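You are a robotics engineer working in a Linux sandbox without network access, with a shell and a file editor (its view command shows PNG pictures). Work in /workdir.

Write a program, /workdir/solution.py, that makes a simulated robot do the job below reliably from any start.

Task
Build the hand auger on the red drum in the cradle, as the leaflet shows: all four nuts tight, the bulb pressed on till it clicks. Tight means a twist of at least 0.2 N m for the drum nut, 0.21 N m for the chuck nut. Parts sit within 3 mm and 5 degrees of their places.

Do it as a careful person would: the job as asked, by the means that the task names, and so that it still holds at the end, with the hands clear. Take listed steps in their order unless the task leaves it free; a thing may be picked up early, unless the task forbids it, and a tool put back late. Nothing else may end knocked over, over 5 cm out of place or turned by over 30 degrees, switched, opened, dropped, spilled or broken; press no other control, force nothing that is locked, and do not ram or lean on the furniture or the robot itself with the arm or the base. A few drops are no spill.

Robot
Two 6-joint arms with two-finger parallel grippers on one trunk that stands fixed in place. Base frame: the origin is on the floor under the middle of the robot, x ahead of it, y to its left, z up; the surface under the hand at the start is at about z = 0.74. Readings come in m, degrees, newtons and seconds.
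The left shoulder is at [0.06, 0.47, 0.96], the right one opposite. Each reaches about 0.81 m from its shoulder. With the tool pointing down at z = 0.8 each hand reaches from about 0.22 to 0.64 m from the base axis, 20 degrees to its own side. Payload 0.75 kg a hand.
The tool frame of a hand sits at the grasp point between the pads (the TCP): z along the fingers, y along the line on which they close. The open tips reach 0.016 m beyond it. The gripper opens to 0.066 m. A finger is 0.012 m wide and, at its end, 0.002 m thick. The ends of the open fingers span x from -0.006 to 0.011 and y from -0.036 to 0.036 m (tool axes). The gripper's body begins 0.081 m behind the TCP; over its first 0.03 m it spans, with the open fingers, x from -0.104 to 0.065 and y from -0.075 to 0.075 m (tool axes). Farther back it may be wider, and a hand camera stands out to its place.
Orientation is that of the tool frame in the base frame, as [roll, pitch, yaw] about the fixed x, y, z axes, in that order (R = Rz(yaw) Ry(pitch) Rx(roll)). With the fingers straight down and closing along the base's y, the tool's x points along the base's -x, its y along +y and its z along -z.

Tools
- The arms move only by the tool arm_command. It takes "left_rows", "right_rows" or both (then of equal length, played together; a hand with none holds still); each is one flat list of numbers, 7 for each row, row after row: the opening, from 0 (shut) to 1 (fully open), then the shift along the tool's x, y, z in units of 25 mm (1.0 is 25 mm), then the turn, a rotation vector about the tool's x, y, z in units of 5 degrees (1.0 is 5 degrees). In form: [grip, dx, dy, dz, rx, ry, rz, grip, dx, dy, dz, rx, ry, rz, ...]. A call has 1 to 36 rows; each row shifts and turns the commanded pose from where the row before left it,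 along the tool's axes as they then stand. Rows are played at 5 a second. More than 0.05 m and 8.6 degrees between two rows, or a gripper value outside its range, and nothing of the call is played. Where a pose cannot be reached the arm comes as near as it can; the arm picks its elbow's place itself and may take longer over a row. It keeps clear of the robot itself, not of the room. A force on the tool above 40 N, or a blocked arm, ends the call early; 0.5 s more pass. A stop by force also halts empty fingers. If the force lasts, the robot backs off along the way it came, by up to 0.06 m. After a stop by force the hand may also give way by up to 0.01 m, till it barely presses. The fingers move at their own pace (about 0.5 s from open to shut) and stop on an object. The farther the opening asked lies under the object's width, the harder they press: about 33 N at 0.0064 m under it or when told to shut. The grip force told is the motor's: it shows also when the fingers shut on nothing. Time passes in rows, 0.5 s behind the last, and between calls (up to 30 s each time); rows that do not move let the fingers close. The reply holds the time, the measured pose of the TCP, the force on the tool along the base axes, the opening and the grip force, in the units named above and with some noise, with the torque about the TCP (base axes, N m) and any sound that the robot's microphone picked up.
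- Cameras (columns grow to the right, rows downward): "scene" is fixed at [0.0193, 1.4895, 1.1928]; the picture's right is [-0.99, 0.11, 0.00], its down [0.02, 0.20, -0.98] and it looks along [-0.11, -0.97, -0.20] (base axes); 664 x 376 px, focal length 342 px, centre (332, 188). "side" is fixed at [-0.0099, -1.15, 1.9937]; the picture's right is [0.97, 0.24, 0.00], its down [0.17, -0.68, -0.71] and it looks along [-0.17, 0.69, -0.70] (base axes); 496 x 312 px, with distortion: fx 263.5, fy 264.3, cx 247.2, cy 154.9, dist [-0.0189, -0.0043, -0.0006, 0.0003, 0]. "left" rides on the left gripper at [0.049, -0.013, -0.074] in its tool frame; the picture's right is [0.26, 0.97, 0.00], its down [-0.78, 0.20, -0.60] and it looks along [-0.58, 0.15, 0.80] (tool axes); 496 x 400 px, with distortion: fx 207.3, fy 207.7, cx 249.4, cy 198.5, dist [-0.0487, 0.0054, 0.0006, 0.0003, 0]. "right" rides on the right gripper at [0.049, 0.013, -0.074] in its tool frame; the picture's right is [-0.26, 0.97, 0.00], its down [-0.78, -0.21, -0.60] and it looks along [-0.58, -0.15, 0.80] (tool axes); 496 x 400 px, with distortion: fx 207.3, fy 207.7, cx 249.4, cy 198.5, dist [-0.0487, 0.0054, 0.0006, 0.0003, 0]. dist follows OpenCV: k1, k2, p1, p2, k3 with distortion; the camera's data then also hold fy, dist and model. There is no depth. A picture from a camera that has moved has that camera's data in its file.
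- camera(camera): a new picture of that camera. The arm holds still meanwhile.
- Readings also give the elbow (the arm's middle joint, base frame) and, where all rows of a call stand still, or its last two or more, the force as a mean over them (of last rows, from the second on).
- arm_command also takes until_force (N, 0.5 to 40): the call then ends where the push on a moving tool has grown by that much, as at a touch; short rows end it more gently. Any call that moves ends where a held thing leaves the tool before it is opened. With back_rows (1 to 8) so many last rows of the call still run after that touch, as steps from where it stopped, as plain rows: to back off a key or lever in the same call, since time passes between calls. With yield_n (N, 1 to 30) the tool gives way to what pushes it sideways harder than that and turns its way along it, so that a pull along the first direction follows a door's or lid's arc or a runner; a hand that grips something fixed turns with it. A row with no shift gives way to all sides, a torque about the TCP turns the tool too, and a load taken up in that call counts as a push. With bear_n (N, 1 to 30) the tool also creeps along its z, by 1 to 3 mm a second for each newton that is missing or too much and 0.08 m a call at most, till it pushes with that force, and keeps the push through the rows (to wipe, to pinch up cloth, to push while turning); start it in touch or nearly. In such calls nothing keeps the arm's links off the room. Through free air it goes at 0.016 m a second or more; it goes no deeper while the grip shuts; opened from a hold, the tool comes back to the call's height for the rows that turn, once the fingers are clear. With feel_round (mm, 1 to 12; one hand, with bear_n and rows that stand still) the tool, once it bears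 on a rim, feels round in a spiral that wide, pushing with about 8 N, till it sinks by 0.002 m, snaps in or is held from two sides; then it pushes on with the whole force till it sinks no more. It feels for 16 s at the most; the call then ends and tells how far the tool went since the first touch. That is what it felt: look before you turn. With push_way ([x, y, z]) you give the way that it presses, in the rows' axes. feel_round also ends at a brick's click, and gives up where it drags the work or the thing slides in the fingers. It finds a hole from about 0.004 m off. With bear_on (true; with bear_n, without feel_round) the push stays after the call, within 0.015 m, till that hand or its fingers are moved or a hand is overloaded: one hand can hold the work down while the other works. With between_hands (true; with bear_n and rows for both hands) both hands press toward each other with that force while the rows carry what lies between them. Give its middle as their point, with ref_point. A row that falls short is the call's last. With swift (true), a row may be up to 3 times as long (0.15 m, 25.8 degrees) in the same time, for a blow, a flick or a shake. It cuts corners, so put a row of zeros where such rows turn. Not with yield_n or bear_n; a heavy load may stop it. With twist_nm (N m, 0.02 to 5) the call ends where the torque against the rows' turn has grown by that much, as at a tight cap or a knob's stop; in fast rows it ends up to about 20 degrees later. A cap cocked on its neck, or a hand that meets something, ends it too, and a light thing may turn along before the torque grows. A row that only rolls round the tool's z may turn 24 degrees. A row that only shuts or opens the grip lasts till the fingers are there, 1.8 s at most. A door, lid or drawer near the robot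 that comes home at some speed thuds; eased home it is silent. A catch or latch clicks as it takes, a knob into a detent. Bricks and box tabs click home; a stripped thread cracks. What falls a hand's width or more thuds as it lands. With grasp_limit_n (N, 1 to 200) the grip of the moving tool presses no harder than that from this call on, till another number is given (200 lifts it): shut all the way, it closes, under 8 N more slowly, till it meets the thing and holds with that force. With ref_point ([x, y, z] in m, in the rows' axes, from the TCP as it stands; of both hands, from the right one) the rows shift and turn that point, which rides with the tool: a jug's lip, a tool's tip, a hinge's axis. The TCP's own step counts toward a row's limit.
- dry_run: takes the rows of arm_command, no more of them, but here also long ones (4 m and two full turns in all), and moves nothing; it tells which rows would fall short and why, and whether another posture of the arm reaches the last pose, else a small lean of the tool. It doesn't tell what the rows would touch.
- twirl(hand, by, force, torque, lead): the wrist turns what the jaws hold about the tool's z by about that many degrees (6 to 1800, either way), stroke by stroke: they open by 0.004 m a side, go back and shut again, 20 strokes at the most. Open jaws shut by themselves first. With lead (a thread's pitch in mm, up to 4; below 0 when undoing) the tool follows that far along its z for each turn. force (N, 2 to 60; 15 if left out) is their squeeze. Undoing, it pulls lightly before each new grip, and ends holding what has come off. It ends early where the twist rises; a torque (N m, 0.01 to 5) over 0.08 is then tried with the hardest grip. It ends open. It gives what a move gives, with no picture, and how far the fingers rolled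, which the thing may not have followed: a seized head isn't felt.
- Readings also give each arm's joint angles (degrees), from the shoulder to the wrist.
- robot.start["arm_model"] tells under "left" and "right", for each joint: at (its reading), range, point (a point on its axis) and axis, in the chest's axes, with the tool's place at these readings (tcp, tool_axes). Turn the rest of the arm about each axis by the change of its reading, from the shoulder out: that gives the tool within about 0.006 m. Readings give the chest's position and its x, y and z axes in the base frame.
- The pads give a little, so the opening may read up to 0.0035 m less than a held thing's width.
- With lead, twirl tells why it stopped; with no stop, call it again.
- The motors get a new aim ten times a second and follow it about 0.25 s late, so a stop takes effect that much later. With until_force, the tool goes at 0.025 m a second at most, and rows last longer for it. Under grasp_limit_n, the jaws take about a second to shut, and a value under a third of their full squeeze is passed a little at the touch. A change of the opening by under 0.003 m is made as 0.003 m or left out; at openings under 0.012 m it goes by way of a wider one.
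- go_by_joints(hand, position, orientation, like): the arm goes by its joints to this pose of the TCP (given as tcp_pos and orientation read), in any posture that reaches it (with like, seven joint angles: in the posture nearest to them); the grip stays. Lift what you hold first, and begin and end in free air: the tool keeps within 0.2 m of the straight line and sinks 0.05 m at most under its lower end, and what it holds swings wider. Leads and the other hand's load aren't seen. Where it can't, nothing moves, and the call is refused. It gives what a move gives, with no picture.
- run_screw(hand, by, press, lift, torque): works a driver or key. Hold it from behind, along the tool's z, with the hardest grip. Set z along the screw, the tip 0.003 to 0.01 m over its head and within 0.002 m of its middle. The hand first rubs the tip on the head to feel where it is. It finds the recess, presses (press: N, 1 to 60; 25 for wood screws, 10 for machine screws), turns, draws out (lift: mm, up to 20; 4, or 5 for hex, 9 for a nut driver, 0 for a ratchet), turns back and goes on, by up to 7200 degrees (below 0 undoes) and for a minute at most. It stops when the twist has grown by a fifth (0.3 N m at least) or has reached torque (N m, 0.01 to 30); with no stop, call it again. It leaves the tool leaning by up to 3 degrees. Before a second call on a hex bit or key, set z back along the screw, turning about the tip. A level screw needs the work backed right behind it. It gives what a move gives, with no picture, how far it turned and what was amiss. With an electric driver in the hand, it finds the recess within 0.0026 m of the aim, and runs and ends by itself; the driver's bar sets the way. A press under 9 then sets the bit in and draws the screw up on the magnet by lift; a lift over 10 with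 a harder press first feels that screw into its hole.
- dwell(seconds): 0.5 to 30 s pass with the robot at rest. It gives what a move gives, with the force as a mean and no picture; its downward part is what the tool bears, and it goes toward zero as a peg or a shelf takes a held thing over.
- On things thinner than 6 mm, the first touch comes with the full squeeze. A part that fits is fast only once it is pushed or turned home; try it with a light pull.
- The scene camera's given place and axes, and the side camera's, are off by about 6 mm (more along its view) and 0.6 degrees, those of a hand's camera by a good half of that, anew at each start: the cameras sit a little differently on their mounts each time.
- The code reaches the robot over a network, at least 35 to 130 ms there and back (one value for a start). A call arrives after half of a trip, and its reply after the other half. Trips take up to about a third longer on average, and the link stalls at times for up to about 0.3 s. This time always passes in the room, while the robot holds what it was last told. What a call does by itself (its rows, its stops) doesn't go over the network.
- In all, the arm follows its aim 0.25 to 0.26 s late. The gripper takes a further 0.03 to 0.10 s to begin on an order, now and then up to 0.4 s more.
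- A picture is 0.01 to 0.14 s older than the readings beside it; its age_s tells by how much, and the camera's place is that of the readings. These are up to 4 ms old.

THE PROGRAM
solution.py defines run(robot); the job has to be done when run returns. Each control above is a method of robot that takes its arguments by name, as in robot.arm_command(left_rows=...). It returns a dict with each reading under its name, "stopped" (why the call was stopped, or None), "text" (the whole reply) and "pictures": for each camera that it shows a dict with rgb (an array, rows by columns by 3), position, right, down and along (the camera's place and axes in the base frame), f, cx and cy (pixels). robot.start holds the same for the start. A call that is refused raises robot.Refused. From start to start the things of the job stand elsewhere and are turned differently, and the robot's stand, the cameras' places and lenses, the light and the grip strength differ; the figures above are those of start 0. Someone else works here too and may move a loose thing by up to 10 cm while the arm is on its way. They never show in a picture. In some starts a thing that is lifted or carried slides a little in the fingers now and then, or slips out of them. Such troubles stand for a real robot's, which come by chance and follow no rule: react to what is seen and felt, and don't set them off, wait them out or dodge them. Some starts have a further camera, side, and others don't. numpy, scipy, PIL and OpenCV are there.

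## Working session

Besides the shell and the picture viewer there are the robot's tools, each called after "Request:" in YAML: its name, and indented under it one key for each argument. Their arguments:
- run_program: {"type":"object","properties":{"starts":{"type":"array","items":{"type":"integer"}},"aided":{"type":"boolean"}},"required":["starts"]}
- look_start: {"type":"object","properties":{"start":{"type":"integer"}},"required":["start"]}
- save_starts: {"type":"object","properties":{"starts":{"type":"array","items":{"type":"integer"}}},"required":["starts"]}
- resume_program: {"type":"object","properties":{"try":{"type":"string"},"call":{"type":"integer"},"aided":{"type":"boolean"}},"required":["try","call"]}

Start 0 reads:
clock: 0.0
left_tcp_pos: [0.3099, 0.1717, 1.0729]
left_orientation: [179.4, -0.4, -180.0]
left_force: [0.1, -0.4, 0.2]
left_ft_torque: [-0.01, 0.02, 0.02]
left_opening: 0.066
left_grip_force: 0.1
left_joint angles: [50.1, 6.4, 0.0, 79.6, 0.0, 94.8, 50.0]
left_elbow: [0.119, 0.3991, 1.252]
right_tcp_pos: [0.3429, -0.0876, 0.9884]
right_orientation: [-179.4, -0.4, -179.9]
right_force: [0.1, 0.2, 0.8]
right_ft_torque: [-0.01, 0.0, 0.0]
right_opening: 0.066
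right_grip_force: 0.1
right_joint angles: [53.5, 24.6, 0.0, 69.3, 0.0, 86.9, 53.4]
right_elbow: [0.1661, -0.3261, 1.2081]
chest position: [-0.0, 0.0001, 0.9602]
chest axes: [[1.0, 0.0, 0.0], [0.0, 1.0, 0.0], [0.0, 0.0, 1.0]]
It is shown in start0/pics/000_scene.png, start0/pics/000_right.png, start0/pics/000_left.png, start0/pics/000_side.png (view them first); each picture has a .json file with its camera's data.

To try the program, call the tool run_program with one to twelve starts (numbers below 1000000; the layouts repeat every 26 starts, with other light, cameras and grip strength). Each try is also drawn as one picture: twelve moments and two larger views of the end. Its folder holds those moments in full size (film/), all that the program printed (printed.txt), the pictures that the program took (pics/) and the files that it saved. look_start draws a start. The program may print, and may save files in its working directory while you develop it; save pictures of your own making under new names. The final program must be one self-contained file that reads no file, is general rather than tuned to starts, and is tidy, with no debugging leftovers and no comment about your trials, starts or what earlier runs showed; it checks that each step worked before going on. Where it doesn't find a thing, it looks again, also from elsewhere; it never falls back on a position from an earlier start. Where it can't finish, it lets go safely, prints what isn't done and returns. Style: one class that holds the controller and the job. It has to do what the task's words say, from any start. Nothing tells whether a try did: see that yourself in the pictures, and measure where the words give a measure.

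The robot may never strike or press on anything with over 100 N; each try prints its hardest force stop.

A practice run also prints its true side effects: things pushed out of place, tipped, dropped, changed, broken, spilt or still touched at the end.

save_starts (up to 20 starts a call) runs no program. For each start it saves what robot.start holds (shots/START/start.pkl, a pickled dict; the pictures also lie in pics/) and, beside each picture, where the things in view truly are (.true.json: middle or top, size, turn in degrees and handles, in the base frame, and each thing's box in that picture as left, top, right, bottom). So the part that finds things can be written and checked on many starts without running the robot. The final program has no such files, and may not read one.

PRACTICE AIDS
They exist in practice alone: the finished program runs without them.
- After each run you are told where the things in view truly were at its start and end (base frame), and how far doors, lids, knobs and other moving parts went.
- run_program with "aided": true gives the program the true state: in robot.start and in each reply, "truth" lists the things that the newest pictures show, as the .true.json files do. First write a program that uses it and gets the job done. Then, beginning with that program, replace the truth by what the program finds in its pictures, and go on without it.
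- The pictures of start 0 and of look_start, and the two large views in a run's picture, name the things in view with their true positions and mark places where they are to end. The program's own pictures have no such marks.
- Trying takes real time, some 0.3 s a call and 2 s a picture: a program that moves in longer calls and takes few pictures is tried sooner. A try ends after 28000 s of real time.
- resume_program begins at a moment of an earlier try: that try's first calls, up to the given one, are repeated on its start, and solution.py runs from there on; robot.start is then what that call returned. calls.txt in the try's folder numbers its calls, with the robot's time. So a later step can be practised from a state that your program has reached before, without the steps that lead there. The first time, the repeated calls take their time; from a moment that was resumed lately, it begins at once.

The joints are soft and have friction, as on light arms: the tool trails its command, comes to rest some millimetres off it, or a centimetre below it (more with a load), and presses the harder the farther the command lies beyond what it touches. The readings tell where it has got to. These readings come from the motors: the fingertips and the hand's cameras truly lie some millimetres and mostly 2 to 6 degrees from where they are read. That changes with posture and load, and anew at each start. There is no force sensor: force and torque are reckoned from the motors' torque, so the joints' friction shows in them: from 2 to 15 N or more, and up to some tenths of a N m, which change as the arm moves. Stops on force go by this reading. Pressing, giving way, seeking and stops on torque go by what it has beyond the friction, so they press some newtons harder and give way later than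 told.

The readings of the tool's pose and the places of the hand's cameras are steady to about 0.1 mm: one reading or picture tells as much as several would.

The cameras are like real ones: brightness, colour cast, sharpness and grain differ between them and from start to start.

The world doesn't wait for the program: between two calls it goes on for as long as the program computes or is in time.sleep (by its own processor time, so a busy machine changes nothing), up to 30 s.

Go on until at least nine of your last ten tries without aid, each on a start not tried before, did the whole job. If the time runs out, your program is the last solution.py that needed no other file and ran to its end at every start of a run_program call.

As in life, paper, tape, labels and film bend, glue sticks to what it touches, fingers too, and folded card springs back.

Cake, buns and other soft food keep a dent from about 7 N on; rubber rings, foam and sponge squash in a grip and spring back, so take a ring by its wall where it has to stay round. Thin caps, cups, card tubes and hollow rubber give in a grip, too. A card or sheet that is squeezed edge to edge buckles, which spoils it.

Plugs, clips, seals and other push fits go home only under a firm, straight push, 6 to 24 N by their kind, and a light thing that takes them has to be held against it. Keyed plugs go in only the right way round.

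```bash
cd /workdir; ls -laR . | head -60; nproc; free -g; python3 -V; python3 -c "import numpy, scipy, cv2, PIL; print(numpy.__version__, scipy.__version__, cv2.__version__, PIL.__version__)"
```

```text
.:
total 16
drwxr-xr-x  4 agent agent 4096 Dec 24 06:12 .
drwxr-xr-x 22 root  root  4096 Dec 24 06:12 ..
drwxr-xr-x  2 agent agent 4096 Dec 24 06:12 pics
drwxr-xr-x  3 agent agent 4096 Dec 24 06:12 start0

./pics:
total 8
drwxr-xr-x 2 agent agent 4096 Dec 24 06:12 .
drwxr-xr-x 4 agent agent 4096 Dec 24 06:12 ..

./start0:
total 12
drwxr-xr-x 3 agent agent 4096 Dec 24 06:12 .
drwxr-xr-x 4 agent agent 4096 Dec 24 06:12 ..
drwxr-xr-x 2 agent agent 4096 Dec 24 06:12 pics

./start0/pics:
total 1260
drwxr-xr-x 2 agent agent   4096 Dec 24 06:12 .
drwxr-xr-x 3 agent agent   4096 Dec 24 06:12 ..
-rw-r--r-- 1 agent agent    275 Jan  1  1970 000_left.json
-rw-r--r-- 1 agent agent 314494 Jan  1  1970 000_left.png
-rw-r--r-- 1 agent agent    276 Jan  1  1970 000_right.json
-rw-r--r-- 1 agent agent 300490 Jan  1  1970 000_right.png
-rw-r--r-- 1 agent agent    196 Jan  1  1970 000_scene.json
-rw-r--r-- 1 agent agent 393544 Jan  1  1970 000_scene.png
-rw-r--r-- 1 agent agent    277 Jan  1  1970 000_side.json
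-rw-r--r-- 1 agent agent 249110 Jan  1  1970 000_side.png
2
               total        used        free      shared  buff/cache   available
Mem:               3           0           3           0           0           3
Swap:              0           0           0
Python 3.13.15
2.3.5 1.16.1 4.12.0 12.3.0
```

View /workdir/start0/pics/000_scene.png

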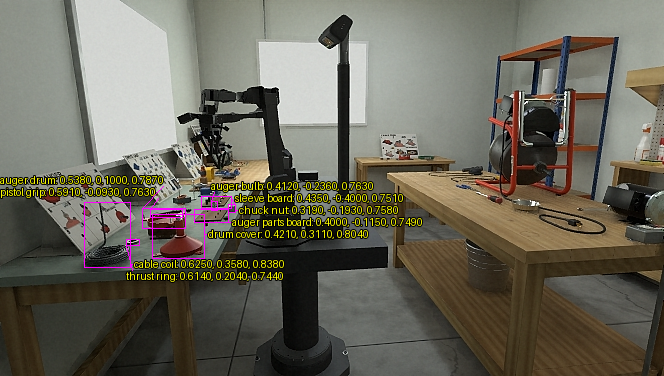

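View /workdir/start0/pics/000_right.png

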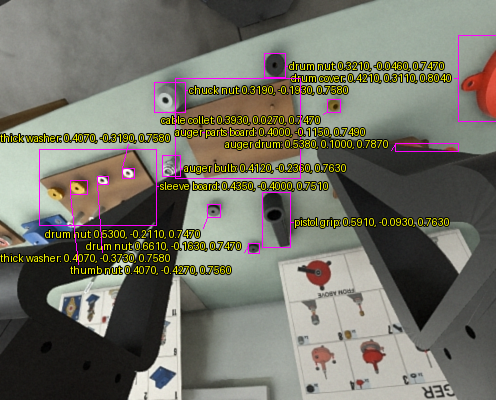

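View /workdir/start0/pics/000_left.png

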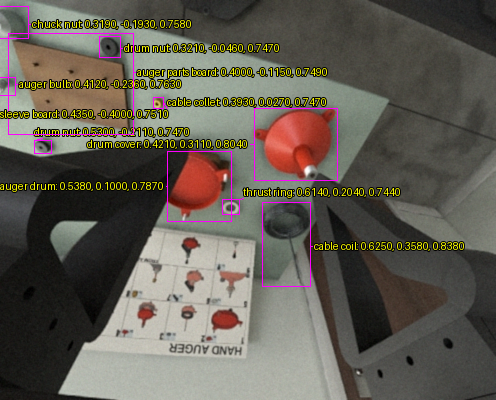

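View /workdir/start0/pics/000_side.png

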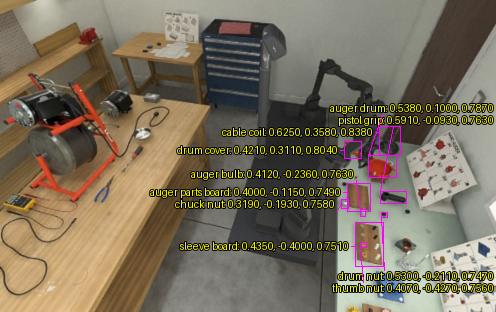

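Request:
save_starts:
  starts: [0,1,2,3,4,5,6,7,8,9,10,11,12]

```text
shots/0: start.pkl, pics/000_scene.true.json, pics/000_right.true.json, pics/000_left.true.json, pics/000_side.true.json
shots/1: start.pkl, pics/000_scene.true.json, pics/000_right.true.json, pics/000_left.true.json, pics/000_side.true.json
shots/2: start.pkl, pics/000_scene.true.json, pics/000_right.true.json, pics/000_left.true.json, pics/000_side.true.json
shots/3: start.pkl, pics/000_scene.true.json, pics/000_right.true.json, pics/000_left.true.json, pics/000_side.true.json
shots/4: start.pkl, pics/000_scene.true.json, pics/000_right.true.json, pics/000_left.true.json, pics/000_side.true.json
shots/5: start.pkl, pics/000_scene.true.json, pics/000_right.true.json, pics/000_left.true.json, pics/000_side.true.json
shots/6: start.pkl, pics/000_scene.true.json, pics/000_right.true.json, pics/000_left.true.json, pics/000_side.true.json
shots/7: start.pkl, pics/000_scene.true.json, pics/000_right.true.json, pics/000_left.true.json, pics/000_side.true.json
shots/8: start.pkl, pics/000_scene.true.json, pics/000_right.true.json, pics/000_left.true.json, pics/000_side.true.json
shots/9: start.pkl, pics/000_scene.true.json, pics/000_right.true.json, pics/000_left.true.json, pics/000_side.true.json
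shots/10: start.pkl, pics/000_scene.true.json, pics/000_right.true.json, pics/000_left.true.json, pics/000_side.true.json
shots/11: start.pkl, pics/000_scene.true.json, pics/000_right.true.json, pics/000_left.true.json, pics/000_side.true.json
shots/12: start.pkl, pics/000_scene.true.json, pics/000_right.true.json, pics/000_left.true.json, pics/000_side.true.json
```

Request:
save_starts:
  starts: [13,14,15,16,17,18,19,20,21,22,23,24,25]

```text
shots/13: start.pkl, pics/000_scene.true.json, pics/000_right.true.json, pics/000_left.true.json, pics/000_side.true.json
shots/14: start.pkl, pics/000_scene.true.json, pics/000_right.true.json, pics/000_left.true.json, pics/000_side.true.json
shots/15: start.pkl, pics/000_scene.true.json, pics/000_right.true.json, pics/000_left.true.json, pics/000_side.true.json
shots/16: start.pkl, pics/000_scene.true.json, pics/000_right.true.json, pics/000_left.true.json, pics/000_side.true.json
shots/17: start.pkl, pics/000_scene.true.json, pics/000_right.true.json, pics/000_left.true.json, pics/000_side.true.json
shots/18: start.pkl, pics/000_scene.true.json, pics/000_right.true.json, pics/000_left.true.json, pics/000_side.true.json
shots/19: start.pkl, pics/000_scene.true.json, pics/000_right.true.json, pics/000_left.true.json, pics/000_side.true.json
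shots/20: start.pkl, pics/000_scene.true.json, pics/000_right.true.json, pics/000_left.true.json, pics/000_side.true.json
shots/21: start.pkl, pics/000_scene.true.json, pics/000_right.true.json, pics/000_left.true.json, pics/000_side.true.json
shots/22: start.pkl, pics/000_scene.true.json, pics/000_right.true.json, pics/000_left.true.json, pics/000_side.true.json
shots/23: start.pkl, pics/000_scene.true.json, pics/000_right.true.json, pics/000_left.true.json, pics/000_side.true.json
shots/24: start.pkl, pics/000_scene.true.json, pics/000_right.true.json, pics/000_left.true.json, pics/000_side.true.json
shots/25: start.pkl, pics/000_scene.true.json, pics/000_right.true.json, pics/000_left.true.json, pics/000_side.true.json
```

```bash
cd /workdir; ls -R shots/0; cat shots/0/pics/000_right.true.json; echo; cat shots/0/pics/000_left.true.json; echo; cat shots/0/pics/000_right.json; python3 -c "
import pickle
d=pickle.load(open('shots/0/start.pkl','rb'))
for k,v in d.items():
    if k=='pictures':
        for c,p in v.items(): print(c,{a:(b if a!='rgb' else b.shape) for a,b in p.items()})
    else: print(k,repr(v))
"
```

```text
shots/0:
pics
start.pkl

shots/0/pics:
000_left.json
000_left.png
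000_left.true.json
000_right.json
000_right.png
000_right.true.json
000_scene.json
000_scene.png
000_scene.true.json
000_side.json
000_side.png
000_side.true.json
{"time_s": 0.0, "things": [{"name": "cable coil", "centre": [0.625, 0.358, 0.838], "size": [0.127, 0.127, 0.196], "yaw": -96.0, "tilt": 0, "foot_top_z": [0.74, 0.936]}, {"name": "drum cover", "centre": [0.421, 0.311, 0.804], "size": [0.164, 0.161, 0.128], "yaw": -60.0, "tilt": 0, "foot_top_z": [0.74, 0.868], "box": [458, 35, 511, 121]}, {"name": "thrust ring", "centre": [0.614, 0.204, 0.744], "size": [0.042, 0.042, 0.009], "yaw": 58.0, "tilt": 0, "foot_top_z": [0.74, 0.749]}, {"name": "pistol grip", "centre": [0.591, -0.093, 0.763], "size": [0.134, 0.039, 0.046], "yaw": 2.0, "tilt": 0, "foot_top_z": [0.74, 0.786], "box": [262, 192, 290, 247]}, {"name": "cable collet", "centre": [0.393, 0.027, 0.747], "size": [0.016, 0.016, 0.014], "yaw": 149.0, "tilt": 0, "foot_top_z": [0.74, 0.754], "box": [327, 99, 340, 112]}, {"name": "drum nut", "centre": [0.321, -0.046, 0.747], "size": [0.025, 0.025, 0.015], "yaw": -125.0, "tilt": 0, "foot_top_z": [0.74, 0.755], "box": [264, 53, 285, 77]}, {"name": "drum nut", "centre": [0.661, -0.163, 0.747], "size": [0.025, 0.025, 0.015], "yaw": 102.0, "tilt": 0, "foot_top_z": [0.74, 0.755], "box": [248, 243, 259, 253]}, {"name": "drum nut", "centre": [0.53, -0.211, 0.747], "size": [0.025, 0.025, 0.015], "yaw": -40.0, "tilt": 0, "foot_top_z": [0.74, 0.755], "box": [207, 204, 220, 217]}, {"name": "chuck nut", "centre": [0.319, -0.193, 0.758], "size": [0.032, 0.032, 0.036], "yaw": 10.0, "tilt": 0, "foot_top_z": [0.74, 0.776], "box": [154, 82, 185, 112]}, {"name": "auger bulb", "centre": [0.412, -0.236, 0.763], "size": [0.024, 0.024, 0.047], "yaw": 11.0, "tilt": 0, "foot_top_z": [0.74, 0.787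], "box": [162, 155, 180, 176]}, {"name": "auger parts board", "centre": [0.4, -0.115, 0.749], "size": [0.17, 0.116, 0.019], "yaw": -90.0, "tilt": 0, "foot_top_z": [0.74, 0.759], "box": [175, 78, 300, 178]}, {"name": "auger drum", "centre": [0.538, 0.1, 0.787], "size": [0.164, 0.161, 0.07], "yaw": -90.0, "tilt": 0, "foot_top_z": [0.752, 0.822], "box": [395, 143, 458, 151]}, {"name": "thick washer", "centre": [0.407, -0.319, 0.758], "size": [0.018, 0.018, 0.002], "yaw": -90.0, "tilt": 0, "foot_top_z": [0.757, 0.759], "box": [122, 168, 134, 178]}, {"name": "thick washer", "centre": [0.407, -0.373, 0.758], "size": [0.018, 0.018, 0.002], "yaw": -90.0, "tilt": 0, "foot_top_z": [0.757, 0.759], "box": [97, 176, 108, 184]}, {"name": "sleeve board", "centre": [0.435, -0.4, 0.751], "size": [0.21, 0.116, 0.023], "yaw": -90.0, "tilt": 0, "foot_top_z": [0.74, 0.763], "box": [39, 149, 156, 225]}, {"name": "thumb nut", "centre": [0.407, -0.427, 0.756], "size": [0.025, 0.025, 0.015], "yaw": -90.0, "tilt": 0, "foot_top_z": [0.749, 0.764], "box": [70, 180, 87, 194]}]}
{"time_s": 0.0, "things": [{"name": "cable coil", "centre": [0.625, 0.358, 0.838], "size": [0.127, 0.127, 0.196], "yaw": -96.0, "tilt": 0, "foot_top_z": [0.74, 0.936], "box": [262, 202, 310, 286]}, {"name": "drum cover", "centre": [0.421, 0.311, 0.804], "size": [0.164, 0.161, 0.128], "yaw": -60.0, "tilt": 0, "foot_top_z": [0.74, 0.868], "box": [254, 108, 337, 180]}, {"name": "thrust ring", "centre": [0.614, 0.204, 0.744], "size": [0.042, 0.042, 0.009], "yaw": 58.0, "tilt": 0, "foot_top_z": [0.74, 0.749], "box": [222, 199, 239, 214]}, {"name": "pistol grip", "centre": [0.591, -0.093, 0.763], "size": [0.134, 0.039, 0.046], "yaw": 2.0, "tilt": 0, "foot_top_z": [0.74, 0.786]}, {"name": "cable collet", "centre": [0.393, 0.027, 0.747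], "size": [0.016, 0.016, 0.014], "yaw": 149.0, "tilt": 0, "foot_top_z": [0.74, 0.754], "box": [153, 97, 163, 108]}, {"name": "drum nut", "centre": [0.321, -0.046, 0.747], "size": [0.025, 0.025, 0.015], "yaw": -125.0, "tilt": 0, "foot_top_z": [0.74, 0.755], "box": [99, 36, 120, 57]}, {"name": "drum nut", "centre": [0.661, -0.163, 0.747], "size": [0.025, 0.025, 0.015], "yaw": 102.0, "tilt": 0, "foot_top_z": [0.74, 0.755]}, {"name": "drum nut", "centre": [0.53, -0.211, 0.747], "size": [0.025, 0.025, 0.015], "yaw": -40.0, "tilt": 0, "foot_top_z": [0.74, 0.755], "box": [34, 140, 51, 153]}, {"name": "chuck nut", "centre": [0.319, -0.193, 0.758], "size": [0.032, 0.032, 0.036], "yaw": 10.0, "tilt": 0, "foot_top_z": [0.74, 0.776], "box": [-7, 6, 28, 38]}, {"name": "auger bulb", "centre": [0.412, -0.236, 0.763], "size": [0.024, 0.024, 0.047], "yaw": 11.0, "tilt": 0, "foot_top_z": [0.74, 0.787], "box": [-10, 77, 15, 95]}, {"name": "auger parts board", "centre": [0.4, -0.115, 0.749], "size": [0.17, 0.116, 0.019], "yaw": -90.0, "tilt": 0, "foot_top_z": [0.74, 0.759], "box": [8, 33, 133, 134]}, {"name": "auger drum", "centre": [0.538, 0.1, 0.787], "size": [0.164, 0.161, 0.07], "yaw": -90.0, "tilt": 0, "foot_top_z": [0.752, 0.822], "box": [167, 151, 231, 221]}, {"name": "thick washer", "centre": [0.407, -0.319, 0.758], "size": [0.018, 0.018, 0.002], "yaw": -90.0, "tilt": 0, "foot_top_z": [0.757, 0.759]}, {"name": "thick washer", "centre": [0.407, -0.373, 0.758], "size": [0.018, 0.018, 0.002], "yaw": -90.0, "tilt": 0, "foot_top_z": [0.757, 0.759]}, {"name": "sleeve board", "centre": [0.435, -0.4, 0.751], "size": [0.21, 0.116, 0.023], "yaw": -90.0, "tilt": 0, "foot_top_z": [0.74, 0.763], "box": [-11, 107, -5, 121]}, {"name": "thumb nut", "centre": [0.407, -0.427, 0.756], "size": [0.025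, 0.025, 0.015], "yaw": -90.0, "tilt": 0, "foot_top_z": [0.749, 0.764]}]}
{"position": [0.2956, -0.0742, 1.0617], "right": [0.2557, 0.9667, -0.0105], "down": [0.7799, -0.1999, 0.5932], "along": [0.5712, -0.16, -0.805], "f": 207.3, "cx": 249.4, "cy": 198.5, "fy": 207.7, "dist": [-0.0487, 0.0054, 0.0006, 0.0003, 0], "model": "radial", "age_s": 0.017}stopped None
text 'clock: 0.0\nleft_tcp_pos: [0.3099, 0.1717, 1.0729]\nleft_orientation: [179.4, -0.4, -180.0]\nleft_force: [0.1, -0.4, 0.2]\nleft_ft_torque: [-0.01, 0.02, 0.02]\nleft_opening: 0.066\nleft_grip_force: 0.1\nleft_joint angles: [50.1, 6.4, 0.0, 79.6, 0.0, 94.8, 50.0]\nleft_elbow: [0.119, 0.3991, 1.252]\nright_tcp_pos: [0.3429, -0.0876, 0.9884]\nright_orientation: [-179.4, -0.4, -179.9]\nright_force: [0.1, 0.2, 0.8]\nright_ft_torque: [-0.01, 0.0, 0.0]\nright_opening: 0.066\nright_grip_force: 0.1\nright_joint angles: [53.5, 24.6, 0.0, 69.3, 0.0, 86.9, 53.4]\nright_elbow: [0.1661, -0.3261, 1.2081]\nchest position: [-0.0, 0.0001, 0.9602]\nchest axes: [[1.0, 0.0, 0.0], [0.0, 1.0, 0.0], [0.0, 0.0, 1.0]]'
clock 0.0
left_tcp_pos [0.3099, 0.1717, 1.0729]
left_orientation [179.4, -0.4, -180.0]
left_force [0.1, -0.4, 0.2]
left_ft_torque [-0.01, 0.02, 0.02]
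left_opening 0.066
left_grip_force 0.1
left_joint angles [50.1, 6.4, 0.0, 79.6, 0.0, 94.8, 50.0]
left_elbow [0.119, 0.3991, 1.252]
right_tcp_pos [0.3429, -0.0876, 0.9884]
right_orientation [-179.4, -0.4, -179.9]
right_force [0.1, 0.2, 0.8]
right_ft_torque [-0.01, 0.0, 0.0]
right_opening 0.066
right_grip_force 0.1
right_joint angles [53.5, 24.6, 0.0, 69.3, 0.0, 86.9, 53.4]
right_elbow [0.1661, -0.3261, 1.2081]
chest position [-0.0, 0.0001, 0.9602]
chest axes [[1.0, 0.0, 0.0], [0.0, 1.0, 0.0], [0.0, 0.0, 1.0]]
scene {'position': array([0.0193, 1.4895, 1.1928]), 'right': array([-0.9938,  0.111 ,  0.    ]), 'down': array([ 0.0219,  0.1958, -0.9804]), 'along': array([-0.1088, -0.9744, -0.197 ]), 'f': 342.1, 'cx': 332.0, 'cy': 188.0, 'age_s': 0.024, 'rgb': (376, 664, 3)}
right {'position': array([ 0.2956, -0.0742,  1.0617]), 'right': array([ 0.2557,  0.9667, -0.0105]), 'down': array([ 0.7799, -0.1999,  0.5932]), 'along': array([ 0.5712, -0.16  , -0.805 ]), 'f': 207.3, 'cx': 249.4, 'cy': 198.5, 'fy': 207.7, 'dist': array([-0.0487,  0.0054,  0.0006,  0.0003,  0.    ]), 'model': 'radial', 'age_s': 0.017, 'rgb': (400, 496, 3)}
left {'position': array([0.2613, 0.1585, 1.147 ]), 'right': array([-0.2539,  0.9671,  0.0135]), 'down': array([0.7803, 0.1966, 0.5937]), 'along': array([ 0.5715,  0.1612, -0.8046]), 'f': 207.3, 'cx': 249.4, 'cy': 198.5, 'fy': 207.7, 'dist': array([-0.0487,  0.0054,  0.0006,  0.0003,  0.    ]), 'model': 'radial', 'age_s': 0.042, 'rgb': (400, 496, 3)}
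side {'position': array([-0.0099, -1.15  ,  1.9937]), 'right': array([0.9714, 0.2373, 0.    ]), 'down': array([ 0.1673, -0.6847, -0.7094]), 'along': array([-0.1684,  0.6891, -0.7048]), 'f': 263.5, 'cx': 247.2, 'cy': 154.9, 'fy': 264.3, 'dist': array([-0.0189, -0.0043, -0.0006,  0.0003,  0.    ]), 'model': 'radial', 'age_s': 0.028, 'rgb': (312, 496, 3)}
arm_model {'left': {'at': [50.05, 6.37, 0.0, 79.6, -0.04, 94.78, 49.96], 'range': [[-175.0, 175.0], [-104.0, 70.0], [0.0, 0.0], [2.0, 178.0], [-175.0, 175.0], [-105.0, 126.0], [-175.0, 175.0]], 'point': [[0.06, 0.47, -0.048], [0.06, 0.47, 0.0], [0.06, 0.47, 0.0], [0.1194, 0.3991, 0.2915], [0.2475, 0.2461, 0.3056], [0.3115, 0.1697, 0.3126], [0.3107, 0.1708, 0.2079]], 'axis': [[0.0, 0.0, -1.0], [0.7666, 0.6421, 0.0], [0.0, 0.0, 0.0], [0.7666, 0.6421, 0.0], [-0.6405, 0.7647, -0.0703], [0.7666, 0.6421, 0.0006], [0.0079, -0.0104, 0.9999]], 'slides': [False, False, False, False, False, False, False], 'tcp': [0.31, 0.1717, 0.1129], 'tool_axes': [[-1.0, 0.0007, 0.0071], [0.0007, 0.9999, 0.0104], [-0.0071, 0.0104, -0.9999]]}, 'right': {'at': [53.52, 24.57, 0.0, 69.27, 0.01, 86.92, 53.37], 'range': [[-175.0, 175.0], [-104.0, 70.0], [0.0, 0.0], [2.0, 178.0], [-175.0, 175.0], [-105.0, 126.0], [-175.0, 175.0]], 'point': [[0.06, -0.47, -0.0481], [0.06, -0.47, 0.0], [0.06, -0.47, 0.0], [0.1664, -0.3262, 0.2481], [0.285, -0.1657, 0.2347], [0.3443, -0.0855, 0.228], [0.3435, -0.0866, 0.1233]], 'axis': [[0.0, 0.0, 1.0], [-0.8041, 0.5946, 0.0], [0.0, 0.0, 0.0], [-0.8041, 0.5946, 0.0], [0.5932, 0.8023, -0.067], [-0.8041, 0.5946, 0.0001], [-0.008, -0.0106, -0.9999]], 'slides': [False, False, False, False, False, False, False], 'tcp': [0.3428, -0.0876, 0.0283], 'tool_axes': [[-1.0, -0.0018, 0.0072], [-0.0019, 0.9999, -0.0106], [-0.0072, -0.0106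, -0.9999]]}}
```

```bash
cd /workdir; mkdir -p tmp; cat > tmp/a.py <<'E'
import pickle,json,cv2,numpy as np
for s in range(26):
    d=pickle.load(open(f'shots/{s}/start.pkl','rb'))
    th={}
    t=json.load(open(f'shots/{s}/pics/000_scene.true.json'))['things']
    print(s,list(d['pictures']),d['left_tcp_pos'],d['right_tcp_pos'],d['chest position'])
    for x in t: print('   ',x['name'],x['centre'],x['size'],x['yaw'],x['tilt'],x['foot_top_z'][0], {k:v for k,v in x.items() if k not in ('name','centre','size','yaw','tilt','foot_top_z','box')})
E
python3 tmp/a.py | head -150
```

```text
0 ['scene', 'right', 'left', 'side'] [0.3099, 0.1717, 1.0729] [0.3429, -0.0876, 0.9884] [-0.0, 0.0001, 0.9602]
    cable coil [0.625, 0.358, 0.838] [0.127, 0.127, 0.196] -96.0 0 0.74 {}
    drum cover [0.421, 0.311, 0.804] [0.164, 0.161, 0.128] -60.0 0 0.74 {}
    thrust ring [0.614, 0.204, 0.744] [0.042, 0.042, 0.009] 58.0 0 0.74 {}
    pistol grip [0.591, -0.093, 0.763] [0.134, 0.039, 0.046] 2.0 0 0.74 {}
    cable collet [0.393, 0.027, 0.747] [0.016, 0.016, 0.014] 149.0 0 0.74 {}
    drum nut [0.321, -0.046, 0.747] [0.025, 0.025, 0.015] -125.0 0 0.74 {}
    drum nut [0.661, -0.163, 0.747] [0.025, 0.025, 0.015] 102.0 0 0.74 {}
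    drum nut [0.53, -0.211, 0.747] [0.025, 0.025, 0.015] -40.0 0 0.74 {}
    chuck nut [0.319, -0.193, 0.758] [0.032, 0.032, 0.036] 10.0 0 0.74 {}
    auger bulb [0.412, -0.236, 0.763] [0.024, 0.024, 0.047] 11.0 0 0.74 {}
    auger parts board [0.4, -0.115, 0.749] [0.17, 0.116, 0.019] -90.0 0 0.74 {}
    auger drum [0.538, 0.1, 0.787] [0.164, 0.161, 0.07] -90.0 0 0.752 {}
    thick washer [0.407, -0.319, 0.758] [0.018, 0.018, 0.002] -90.0 0 0.757 {}
    thick washer [0.407, -0.373, 0.758] [0.018, 0.018, 0.002] -90.0 0 0.757 {}
    sleeve board [0.435, -0.4, 0.751] [0.21, 0.116, 0.023] -90.0 0 0.74 {}
    thumb nut [0.407, -0.427, 0.756] [0.025, 0.025, 0.015] -90.0 0 0.749 {}
1 ['scene', 'right', 'left', 'side'] [0.3142, 0.1629, 1.0771] [0.2805, -0.0718, 1.065] [0.0001, 0.0001, 0.96]
    cable coil [0.616, 0.353, 0.838] [0.127, 0.127, 0.196] 90.0 0 0.74 {}
    drum cover [0.421, 0.361, 0.804] [0.164, 0.161, 0.128] -60.0 0 0.74 {}
    thrust ring [0.462, -0.199, 0.744] [0.042, 0.042, 0.009] 82.0 0 0.74 {}
    pistol grip [0.592, -0.063, 0.763] [0.134, 0.039, 0.046] 100.0 0 0.74 {}
    cable collet [0.543, -0.157, 0.747] [0.016, 0.016, 0.014] -8.0 0 0.74 {}
    drum nut [0.648, 0.072, 0.747] [0.025, 0.025, 0.015] -8.0 0 0.74 {}
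    drum nut [0.391, -0.172, 0.747] [0.025, 0.025, 0.015] 112.0 0 0.74 {}
    drum nut [0.336, -0.197, 0.747] [0.025, 0.025, 0.015] 145.0 0 0.74 {}
    chuck nut [0.406, 0.197, 0.758] [0.032, 0.032, 0.036] -29.0 0 0.74 {}
    auger bulb [0.396, 0.095, 0.763] [0.024, 0.024, 0.047] -136.0 0 0.74 {}
    auger parts board [0.4, -0.065, 0.749] [0.17, 0.116, 0.019] -90.0 0 0.74 {}
    auger drum [0.538, 0.15, 0.787] [0.164, 0.161, 0.07] -90.0 0 0.752 {}
    thick washer [0.407, -0.269, 0.758] [0.018, 0.018, 0.002] -90.0 0 0.757 {}
    short sleeve [0.467, -0.269, 0.762] [0.013, 0.013, 0.027] -90.0 0 0.749 {}
    thick washer [0.407, -0.323, 0.758] [0.018, 0.018, 0.002] -90.0 0 0.757 {}
    short sleeve [0.467, -0.323, 0.762] [0.013, 0.013, 0.027] -90.0 0 0.749 {}
2 ['scene', 'right', 'left', 'side'] [0.3112, 0.1697, 1.052] [0.3449, -0.0793, 1.0144] [-0.0001, 0.0001, 0.9599]
    cable coil [0.64, 0.359, 0.838] [0.127, 0.127, 0.196] 94.0 0 0.74 {}
    drum cover [0.421, 0.311, 0.804] [0.164, 0.161, 0.128] -60.0 0 0.74 {}
    thrust ring [0.393, 0.12, 0.744] [0.042, 0.042, 0.009] 162.0 0 0.74 {}
    pistol grip [0.537, -0.121, 0.763] [0.134, 0.039, 0.046] -138.0 0 0.74 {}
    cable collet [0.356, 0.019, 0.747] [0.016, 0.016, 0.014] 40.0 0 0.74 {}
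    drum nut [0.405, 0.004, 0.747] [0.025, 0.025, 0.015] 44.0 0 0.74 {}
    drum nut [0.402, 0.059, 0.747] [0.025, 0.025, 0.015] -34.0 0 0.74 {}
    drum nut [0.457, -0.246, 0.747] [0.025, 0.025, 0.015] 138.0 0 0.74 {}
    chuck nut [0.545, -0.257, 0.758] [0.032, 0.032, 0.036] 112.0 0 0.74 {}
    auger bulb [0.362, -0.251, 0.763] [0.024, 0.024, 0.047] -30.0 0 0.74 {}
    auger parts board [0.4, -0.115, 0.749] [0.17, 0.116, 0.019] -90.0 0 0.74 {}
    auger drum [0.537, 0.1, 0.787] [0.164, 0.161, 0.07] -90.0 0 0.752 {}
    thick washer [0.407, -0.319, 0.758] [0.018, 0.018, 0.002] -90.0 0 0.757 {}
    short sleeve [0.467, -0.319, 0.762] [0.013, 0.013, 0.027] -90.0 0 0.749 {}
    thick washer [0.407, -0.373, 0.758] [0.018, 0.018, 0.002] -90.0 0 0.757 {}
    short sleeve [0.467, -0.373, 0.762] [0.013, 0.013, 0.027] -90.0 0 0.749 {}
3 ['scene', 'right', 'left', 'side'] [0.28, 0.0766, 1.0675] [0.3718, -0.1921, 1.0135] [0.0, -0.0001, 0.96]
    cable coil [0.584, 0.179, 0.838] [0.127, 0.127, 0.196] -95.0 0 0.74 {}
    drum cover [0.349, 0.228, 0.804] [0.164, 0.161, 0.128] -7.0 0 0.74 {}
    thrust ring [0.615, -0.079, 0.744] [0.042, 0.042, 0.009] -98.0 0 0.74 {}
    pistol grip [0.594, -0.179, 0.763] [0.134, 0.039, 0.046] -11.0 0 0.74 {}
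    cable collet [0.341, -0.049, 0.747] [0.016, 0.016, 0.014] -5.0 0 0.74 {}
    drum nut [0.337, 0.066, 0.747] [0.025, 0.025, 0.015] -15.0 0 0.74 {}
    drum nut [0.353, -0.201, 0.757] [0.025, 0.025, 0.015] -98.0 4 0.748 {}
    drum nut [0.468, -0.32, 0.747] [0.025, 0.025, 0.015] 158.0 0 0.74 {}
    chuck nut [0.484, -0.237, 0.758] [0.032, 0.032, 0.036] 8.0 0 0.74 {}
    auger bulb [0.485, -0.15, 0.763] [0.024, 0.024, 0.047] 144.0 0 0.74 {}
    auger parts board [0.328, -0.242, 0.749] [0.17, 0.116, 0.019] -97.0 0 0.74 {}
    auger drum [0.488, 0.0, 0.787] [0.164, 0.161, 0.07] -90.0 0 0.752 {}
    short sleeve [0.417, -0.419, 0.762] [0.013, 0.013, 0.027] -90.0 0 0.749 {}
    thick washer [0.357, -0.419, 0.758] [0.018, 0.018, 0.002] -90.0 0 0.757 {}
    short sleeve [0.417, -0.473, 0.762] [0.013, 0.013, 0.027] -90.0 0 0.749 {}
    thick washer [0.357, -0.473, 0.758] [0.018, 0.018, 0.002] -90.0 0 0.757 {}
4 ['scene', 'right', 'left', 'side'] [0.3741, 0.1878, 1.0176] [0.3305, -0.1265, 1.0227] [0.0001, 0.0001, 0.9599]
    cable coil [0.582, 0.264, 0.838] [0.127, 0.127, 0.196] 87.0 0 0.74 {}
    drum cover [0.404, 0.321, 0.804] [0.164, 0.161, 0.128] -8.0 0 0.74 {}
    pistol grip [0.603, -0.148, 0.763] [0.134, 0.039, 0.046] -153.0 0 0.74 {}
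    cable collet [0.36, 0.114, 0.747] [0.016, 0.016, 0.014] -37.0 0 0.74 {}
    drum nut [0.396, 0.063, 0.747] [0.025, 0.025, 0.015] 136.0 0 0.74 {}
    drum nut [0.333, -0.176, 0.749] [0.025, 0.025, 0.015] -163.0 15 0.738 {}
    drum nut [0.313, -0.113, 0.747] [0.025, 0.025, 0.015] 128.0 0 0.74 {}
    chuck nut [0.306, -0.043, 0.758] [0.032, 0.032, 0.036] 109.0 0 0.74 {}
    auger bulb [0.501, -0.148, 0.763] [0.024, 0.024, 0.047] -137.0 0 0.74 {}
    auger parts board [0.4, -0.115, 0.749] [0.17, 0.116, 0.019] -90.0 0 0.74 {}
    auger drum [0.538, 0.1, 0.787] [0.164, 0.161, 0.07] -90.0 0 0.752 {}
    thick washer [0.407, -0.319, 0.758] [0.018, 0.018, 0.002] -90.0 0 0.757 {}
    short sleeve [0.467, -0.319, 0.762] [0.013, 0.013, 0.027] -90.0 0 0.749 {}
    thick washer [0.407, -0.373, 0.758] [0.018, 0.018, 0.002] -90.0 0 0.757 {}
    short sleeve [0.467, -0.373, 0.762] [0.013, 0.013, 0.027] -90.0 0 0.749 {}
    sleeve board [0.435, -0.4, 0.751] [0.21, 0.116, 0.023] -90.0 0 0.74 {}
5 ['scene', 'right', 'left', 'side'] [0.3059, 0.1787, 1.0914] [0.35, -0.0541, 1.0139] [-0.0, 0.0, 0.9602]
    cable coil [0.529, 0.358, 0.838] [0.127, 0.127, 0.196] 170.0 0 0.74 {}
    drum cover [0.33, 0.414, 0.804] [0.164, 0.161, 0.128] 60.0 0 0.74 {}
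    thrust ring [0.499, 0.017, 0.744] [0.042, 0.042, 0.009] -148.0 0 0.74 {}
    pistol grip [0.571, 0.177, 0.763] [0.134, 0.039, 0.046] 104.0 0 0.74 {}
    cable collet [0.297, 0.001, 0.747] [0.016, 0.016, 0.014] 1.0 0 0.74 {}
    drum nut [0.278, 0.218, 0.747] [0.025, 0.025, 0.015] 85.0 0 0.74 {}
    drum nut [0.312, 0.096, 0.747] [0.025, 0.025, 0.015] -128.0 0 0.74 {}
    drum nut [0.286, -0.14, 0.747] [0.025, 0.025, 0.015] 150.0 0 0.74 {}
    chuck nut [0.499, -0.168, 0.758] [0.032, 0.032, 0.036] 169.0 0 0.74 {}
    auger bulb [0.384, 0.022, 0.772] [0.024, 0.024, 0.047] 163.0 0 0.749 {}
    auger parts board [0.388, -0.06, 0.749] [0.17, 0.116, 0.019] -94.0 0 0.74 {}
    auger drum [0.437, 0.15, 0.787] [0.164, 0.161, 0.07] -90.0 0 0.752 {}
    short sleeve [0.367, -0.269, 0.762] [0.013, 0.013, 0.027] -90.0 0 0.749 {}
    thick washer [0.307, -0.269, 0.758] [0.018, 0.018, 0.002] -90.0 0 0.757 {}
    short sleeve [0.367, -0.323, 0.762] [0.013, 0.013, 0.027] -90.0 0 0.749 {}
    thick washer [0.307, -0.323, 0.758] [0.018, 0.018, 0.002] -90.0 0 0.757 {}
6 ['scene', 'right', 'left', 'side'] [0.3728, 0.424, 1.0466] [0.3524, -0.031, 0.9871] [-0.0, 0.0001, 0.9598]
    cable coil [0.581, 0.463, 0.838] [0.127, 0.127, 0.196] 112.0 0 0.74 {}
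    drum cover [0.371, 0.411, 0.804] [0.164, 0.161, 0.128] -60.0 0 0.74 {}
    thrust ring [0.62, 0.252, 0.744] [0.042, 0.042, 0.009] 119.0 0 0.74 {}
    pistol grip [0.553, -0.077, 0.763] [0.134, 0.039, 0.046] -94.0 0 0.74 {}
    cable collet [0.288, 0.107, 0.747] [0.016, 0.016, 0.014] -163.0 0 0.74 {}
    drum nut [0.303, 0.19, 0.747] [0.025, 0.025, 0.015] -123.0 0 0.74 {}
    drum nut [0.363, 0.156, 0.747] [0.025, 0.025, 0.015] -84.0 0 0.74 {}
    chuck nut [0.393, -0.144, 0.758] [0.032, 0.032, 0.036] -160.0 0 0.74 {}
    auger bulb [0.48, 0.053, 0.763] [0.024, 0.024, 0.047] 84.0 0 0.74 {}
    auger parts board [0.35, -0.015, 0.749] [0.17, 0.116, 0.019] -90.0 0 0.74 {}
    thick washer [0.357, -0.219, 0.758] [0.018, 0.018, 0.002] -90.0 0 0.757 {}
    short sleeve [0.417, -0.219, 0.762] [0.013, 0.013, 0.027] -90.0 0 0.749 {}
    auger drum [0.488, 0.2, 0.787] [0.164, 0.161, 0.07] -90.0 0 0.752 {}
    thick washer [0.357, -0.273, 0.758] [0.018, 0.018, 0.002] -90.0 0 0.757 {}
    short sleeve [0.417, -0.273, 0.762] [0.013, 0.013, 0.027] -90.0 0 0.749 {}
    sleeve board [0.385, -0.3, 0.751] [0.21, 0.116, 0.023] -90.0 0 0.74 {}
7 ['scene', 'right', 'left', 'side'] [0.3156, 0.162, 1.0965] [0.3387, -0.102, 1.0123] [0.0, -0.0, 0.9601]
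    cable coil [0.584, 0.302, 0.838] [0.127, 0.127, 0.196] -114.0 0 0.74 {}
    drum cover [0.369, 0.315, 0.804] [0.164, 0.161, 0.128] -64.0 0 0.74 {}
    thrust ring [0.627, 0.087, 0.744] [0.042, 0.042, 0.009] -46.0 0 0.74 {}
    pistol grip [0.565, -0.082, 0.763] [0.134, 0.039, 0.046] 92.0 0 0.74 {}
    cable collet [0.361, 0.058, 0.747] [0.016, 0.016, 0.014] -170.0 0 0.74 {}
    drum nut [0.308, 0.137, 0.747] [0.025, 0.025, 0.015] -114.0 0 0.74 {}
    drum nut [0.656, -0.111, 0.747] [0.025, 0.025, 0.015] -77.0 0 0.74 {}
    drum nut [0.465, -0.065, 0.747] [0.025, 0.025, 0.015] -10.0 0 0.74 {}
    chuck nut [0.312, -0.055, 0.767] [0.032, 0.032, 0.036] 33.0 0 0.749 {}
    auger bulb [0.345, 0.005, 0.763] [0.024, 0.024, 0.047] 177.0 0 0.74 {}
    auger parts board [0.348, -0.129, 0.749] [0.17, 0.116, 0.019] -91.0 0 0.74 {}
    thick washer [0.357, -0.319, 0.758] [0.018, 0.018, 0.002] -90.0 0 0.757 {}
    short sleeve [0.417, -0.319, 0.762] [0.013, 0.013, 0.027] -90.0 0 0.749 {}
    auger drum [0.487, 0.1, 0.787] [0.164, 0.161, 0.07] -90.0 0 0.752 {}
    thick washer [0.357, -0.373, 0.758] [0.018, 0.018, 0.002] -90.0 0 0.757 {}
    short sleeve [0.417, -0.373, 0.762] [0.013, 0.013, 0.027] -90.0 0 0.749 {}
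8 ['scene', 'right', 'left', 'side'] [0.3205, 0.1522, 1.0289] [0.3284, -0.1333, 1.0134] [-0.0001, -0.0001, 0.96]
    cable coil [0.567, 0.314, 0.838] [0.127, 0.127, 0.196] -96.0 0 0.74 {}
    drum cover [0.339, 0.32, 0.804] [0.164, 0.161, 0.128] -22.0 0 0.74 {}
    thrust ring [0.322, 0.149, 0.744] [0.042, 0.042, 0.009] -170.0 0 0.74 {}
    pistol grip [0.636, 0.067, 0.763] [0.134, 0.039, 0.046] -102.0 0 0.74 {}
    cable collet [0.438, -0.256, 0.748] [0.016, 0.016, 0.014] 177.0 90 0.738 {}
    drum nut [0.305, -0.239, 0.747] [0.025, 0.025, 0.015] -115.0 0 0.74 {}
    drum nut [0.421, -0.199, 0.756] [0.025, 0.025, 0.015] 7.0 0 0.749 {}
    drum nut [0.347, 0.088, 0.747] [0.025, 0.025, 0.015] -116.0 0 0.74 {}
    chuck nut [0.56, -0.065, 0.758] [0.032, 0.032, 0.036] 44.0 0 0.74 {}
    auger bulb [0.642, -0.048, 0.763] [0.024, 0.024, 0.047] 151.0 0 0.74 {}
    auger drum [0.488, 0.1, 0.787] [0.164, 0.161, 0.07] -90.0 0 0.752 {}
    auger parts board [0.455, -0.155, 0.749] [0.17, 0.116, 0.019] -85.0 0 0.74 {}
    thick washer [0.357, -0.319, 0.758] [0.018, 0.018, 0.002] -90.0 0 0.757 {}Traceback (most recent call last):
  File "/workdir/tmp/a.py", line 7, in <module>
    for x in t: print('   ',x['name'],x['centre'],x['size'],x['yaw'],x['tilt'],x['foot_top_z'][0], {k:v for k,v in x.items() if k not in ('name','centre','size','yaw','tilt','foot_top_z','box')})
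                ~~~~~^^^^^^^^^^^^^^^^^^^^^^^^^^^^^^^^^^^^^^^^^^^^^^^^^^^^^^^^^^^^^^^^^^^^^^^^^^^^^^^^^^^^^^^^^^^^^^^^^^^^^^^^^^^^^^^^^^^^^^^^^^^^^^^^^^^^^^^^^^^^^^^^^^^^^^^^^^^^^^^^^^^^^^^^^^^^^^
BrokenPipeError: [Errno 32] Broken pipe
```

```bash
cd /workdir; cat > tmp/m.py <<'E'
import pickle,cv2,numpy as np
for k,ss in enumerate([range(0,6),range(6,12)]):
    rows=[]
    for s in ss:
        d=pickle.load(open(f'shots/{s}/start.pkl','rb'))['pictures']
        rows.append(np.hstack([cv2.rotate(d[c]['rgb'],cv2.ROTATE_180) for c in ('left','right')]))
    im=np.vstack([np.hstack(rows[i:i+2]) for i in range(0,6,2)])
    cv2.imwrite(f'tmp/m{k}.png',im[...,::-1])
E
python3 tmp/m.py
```

```text
(no output)
```

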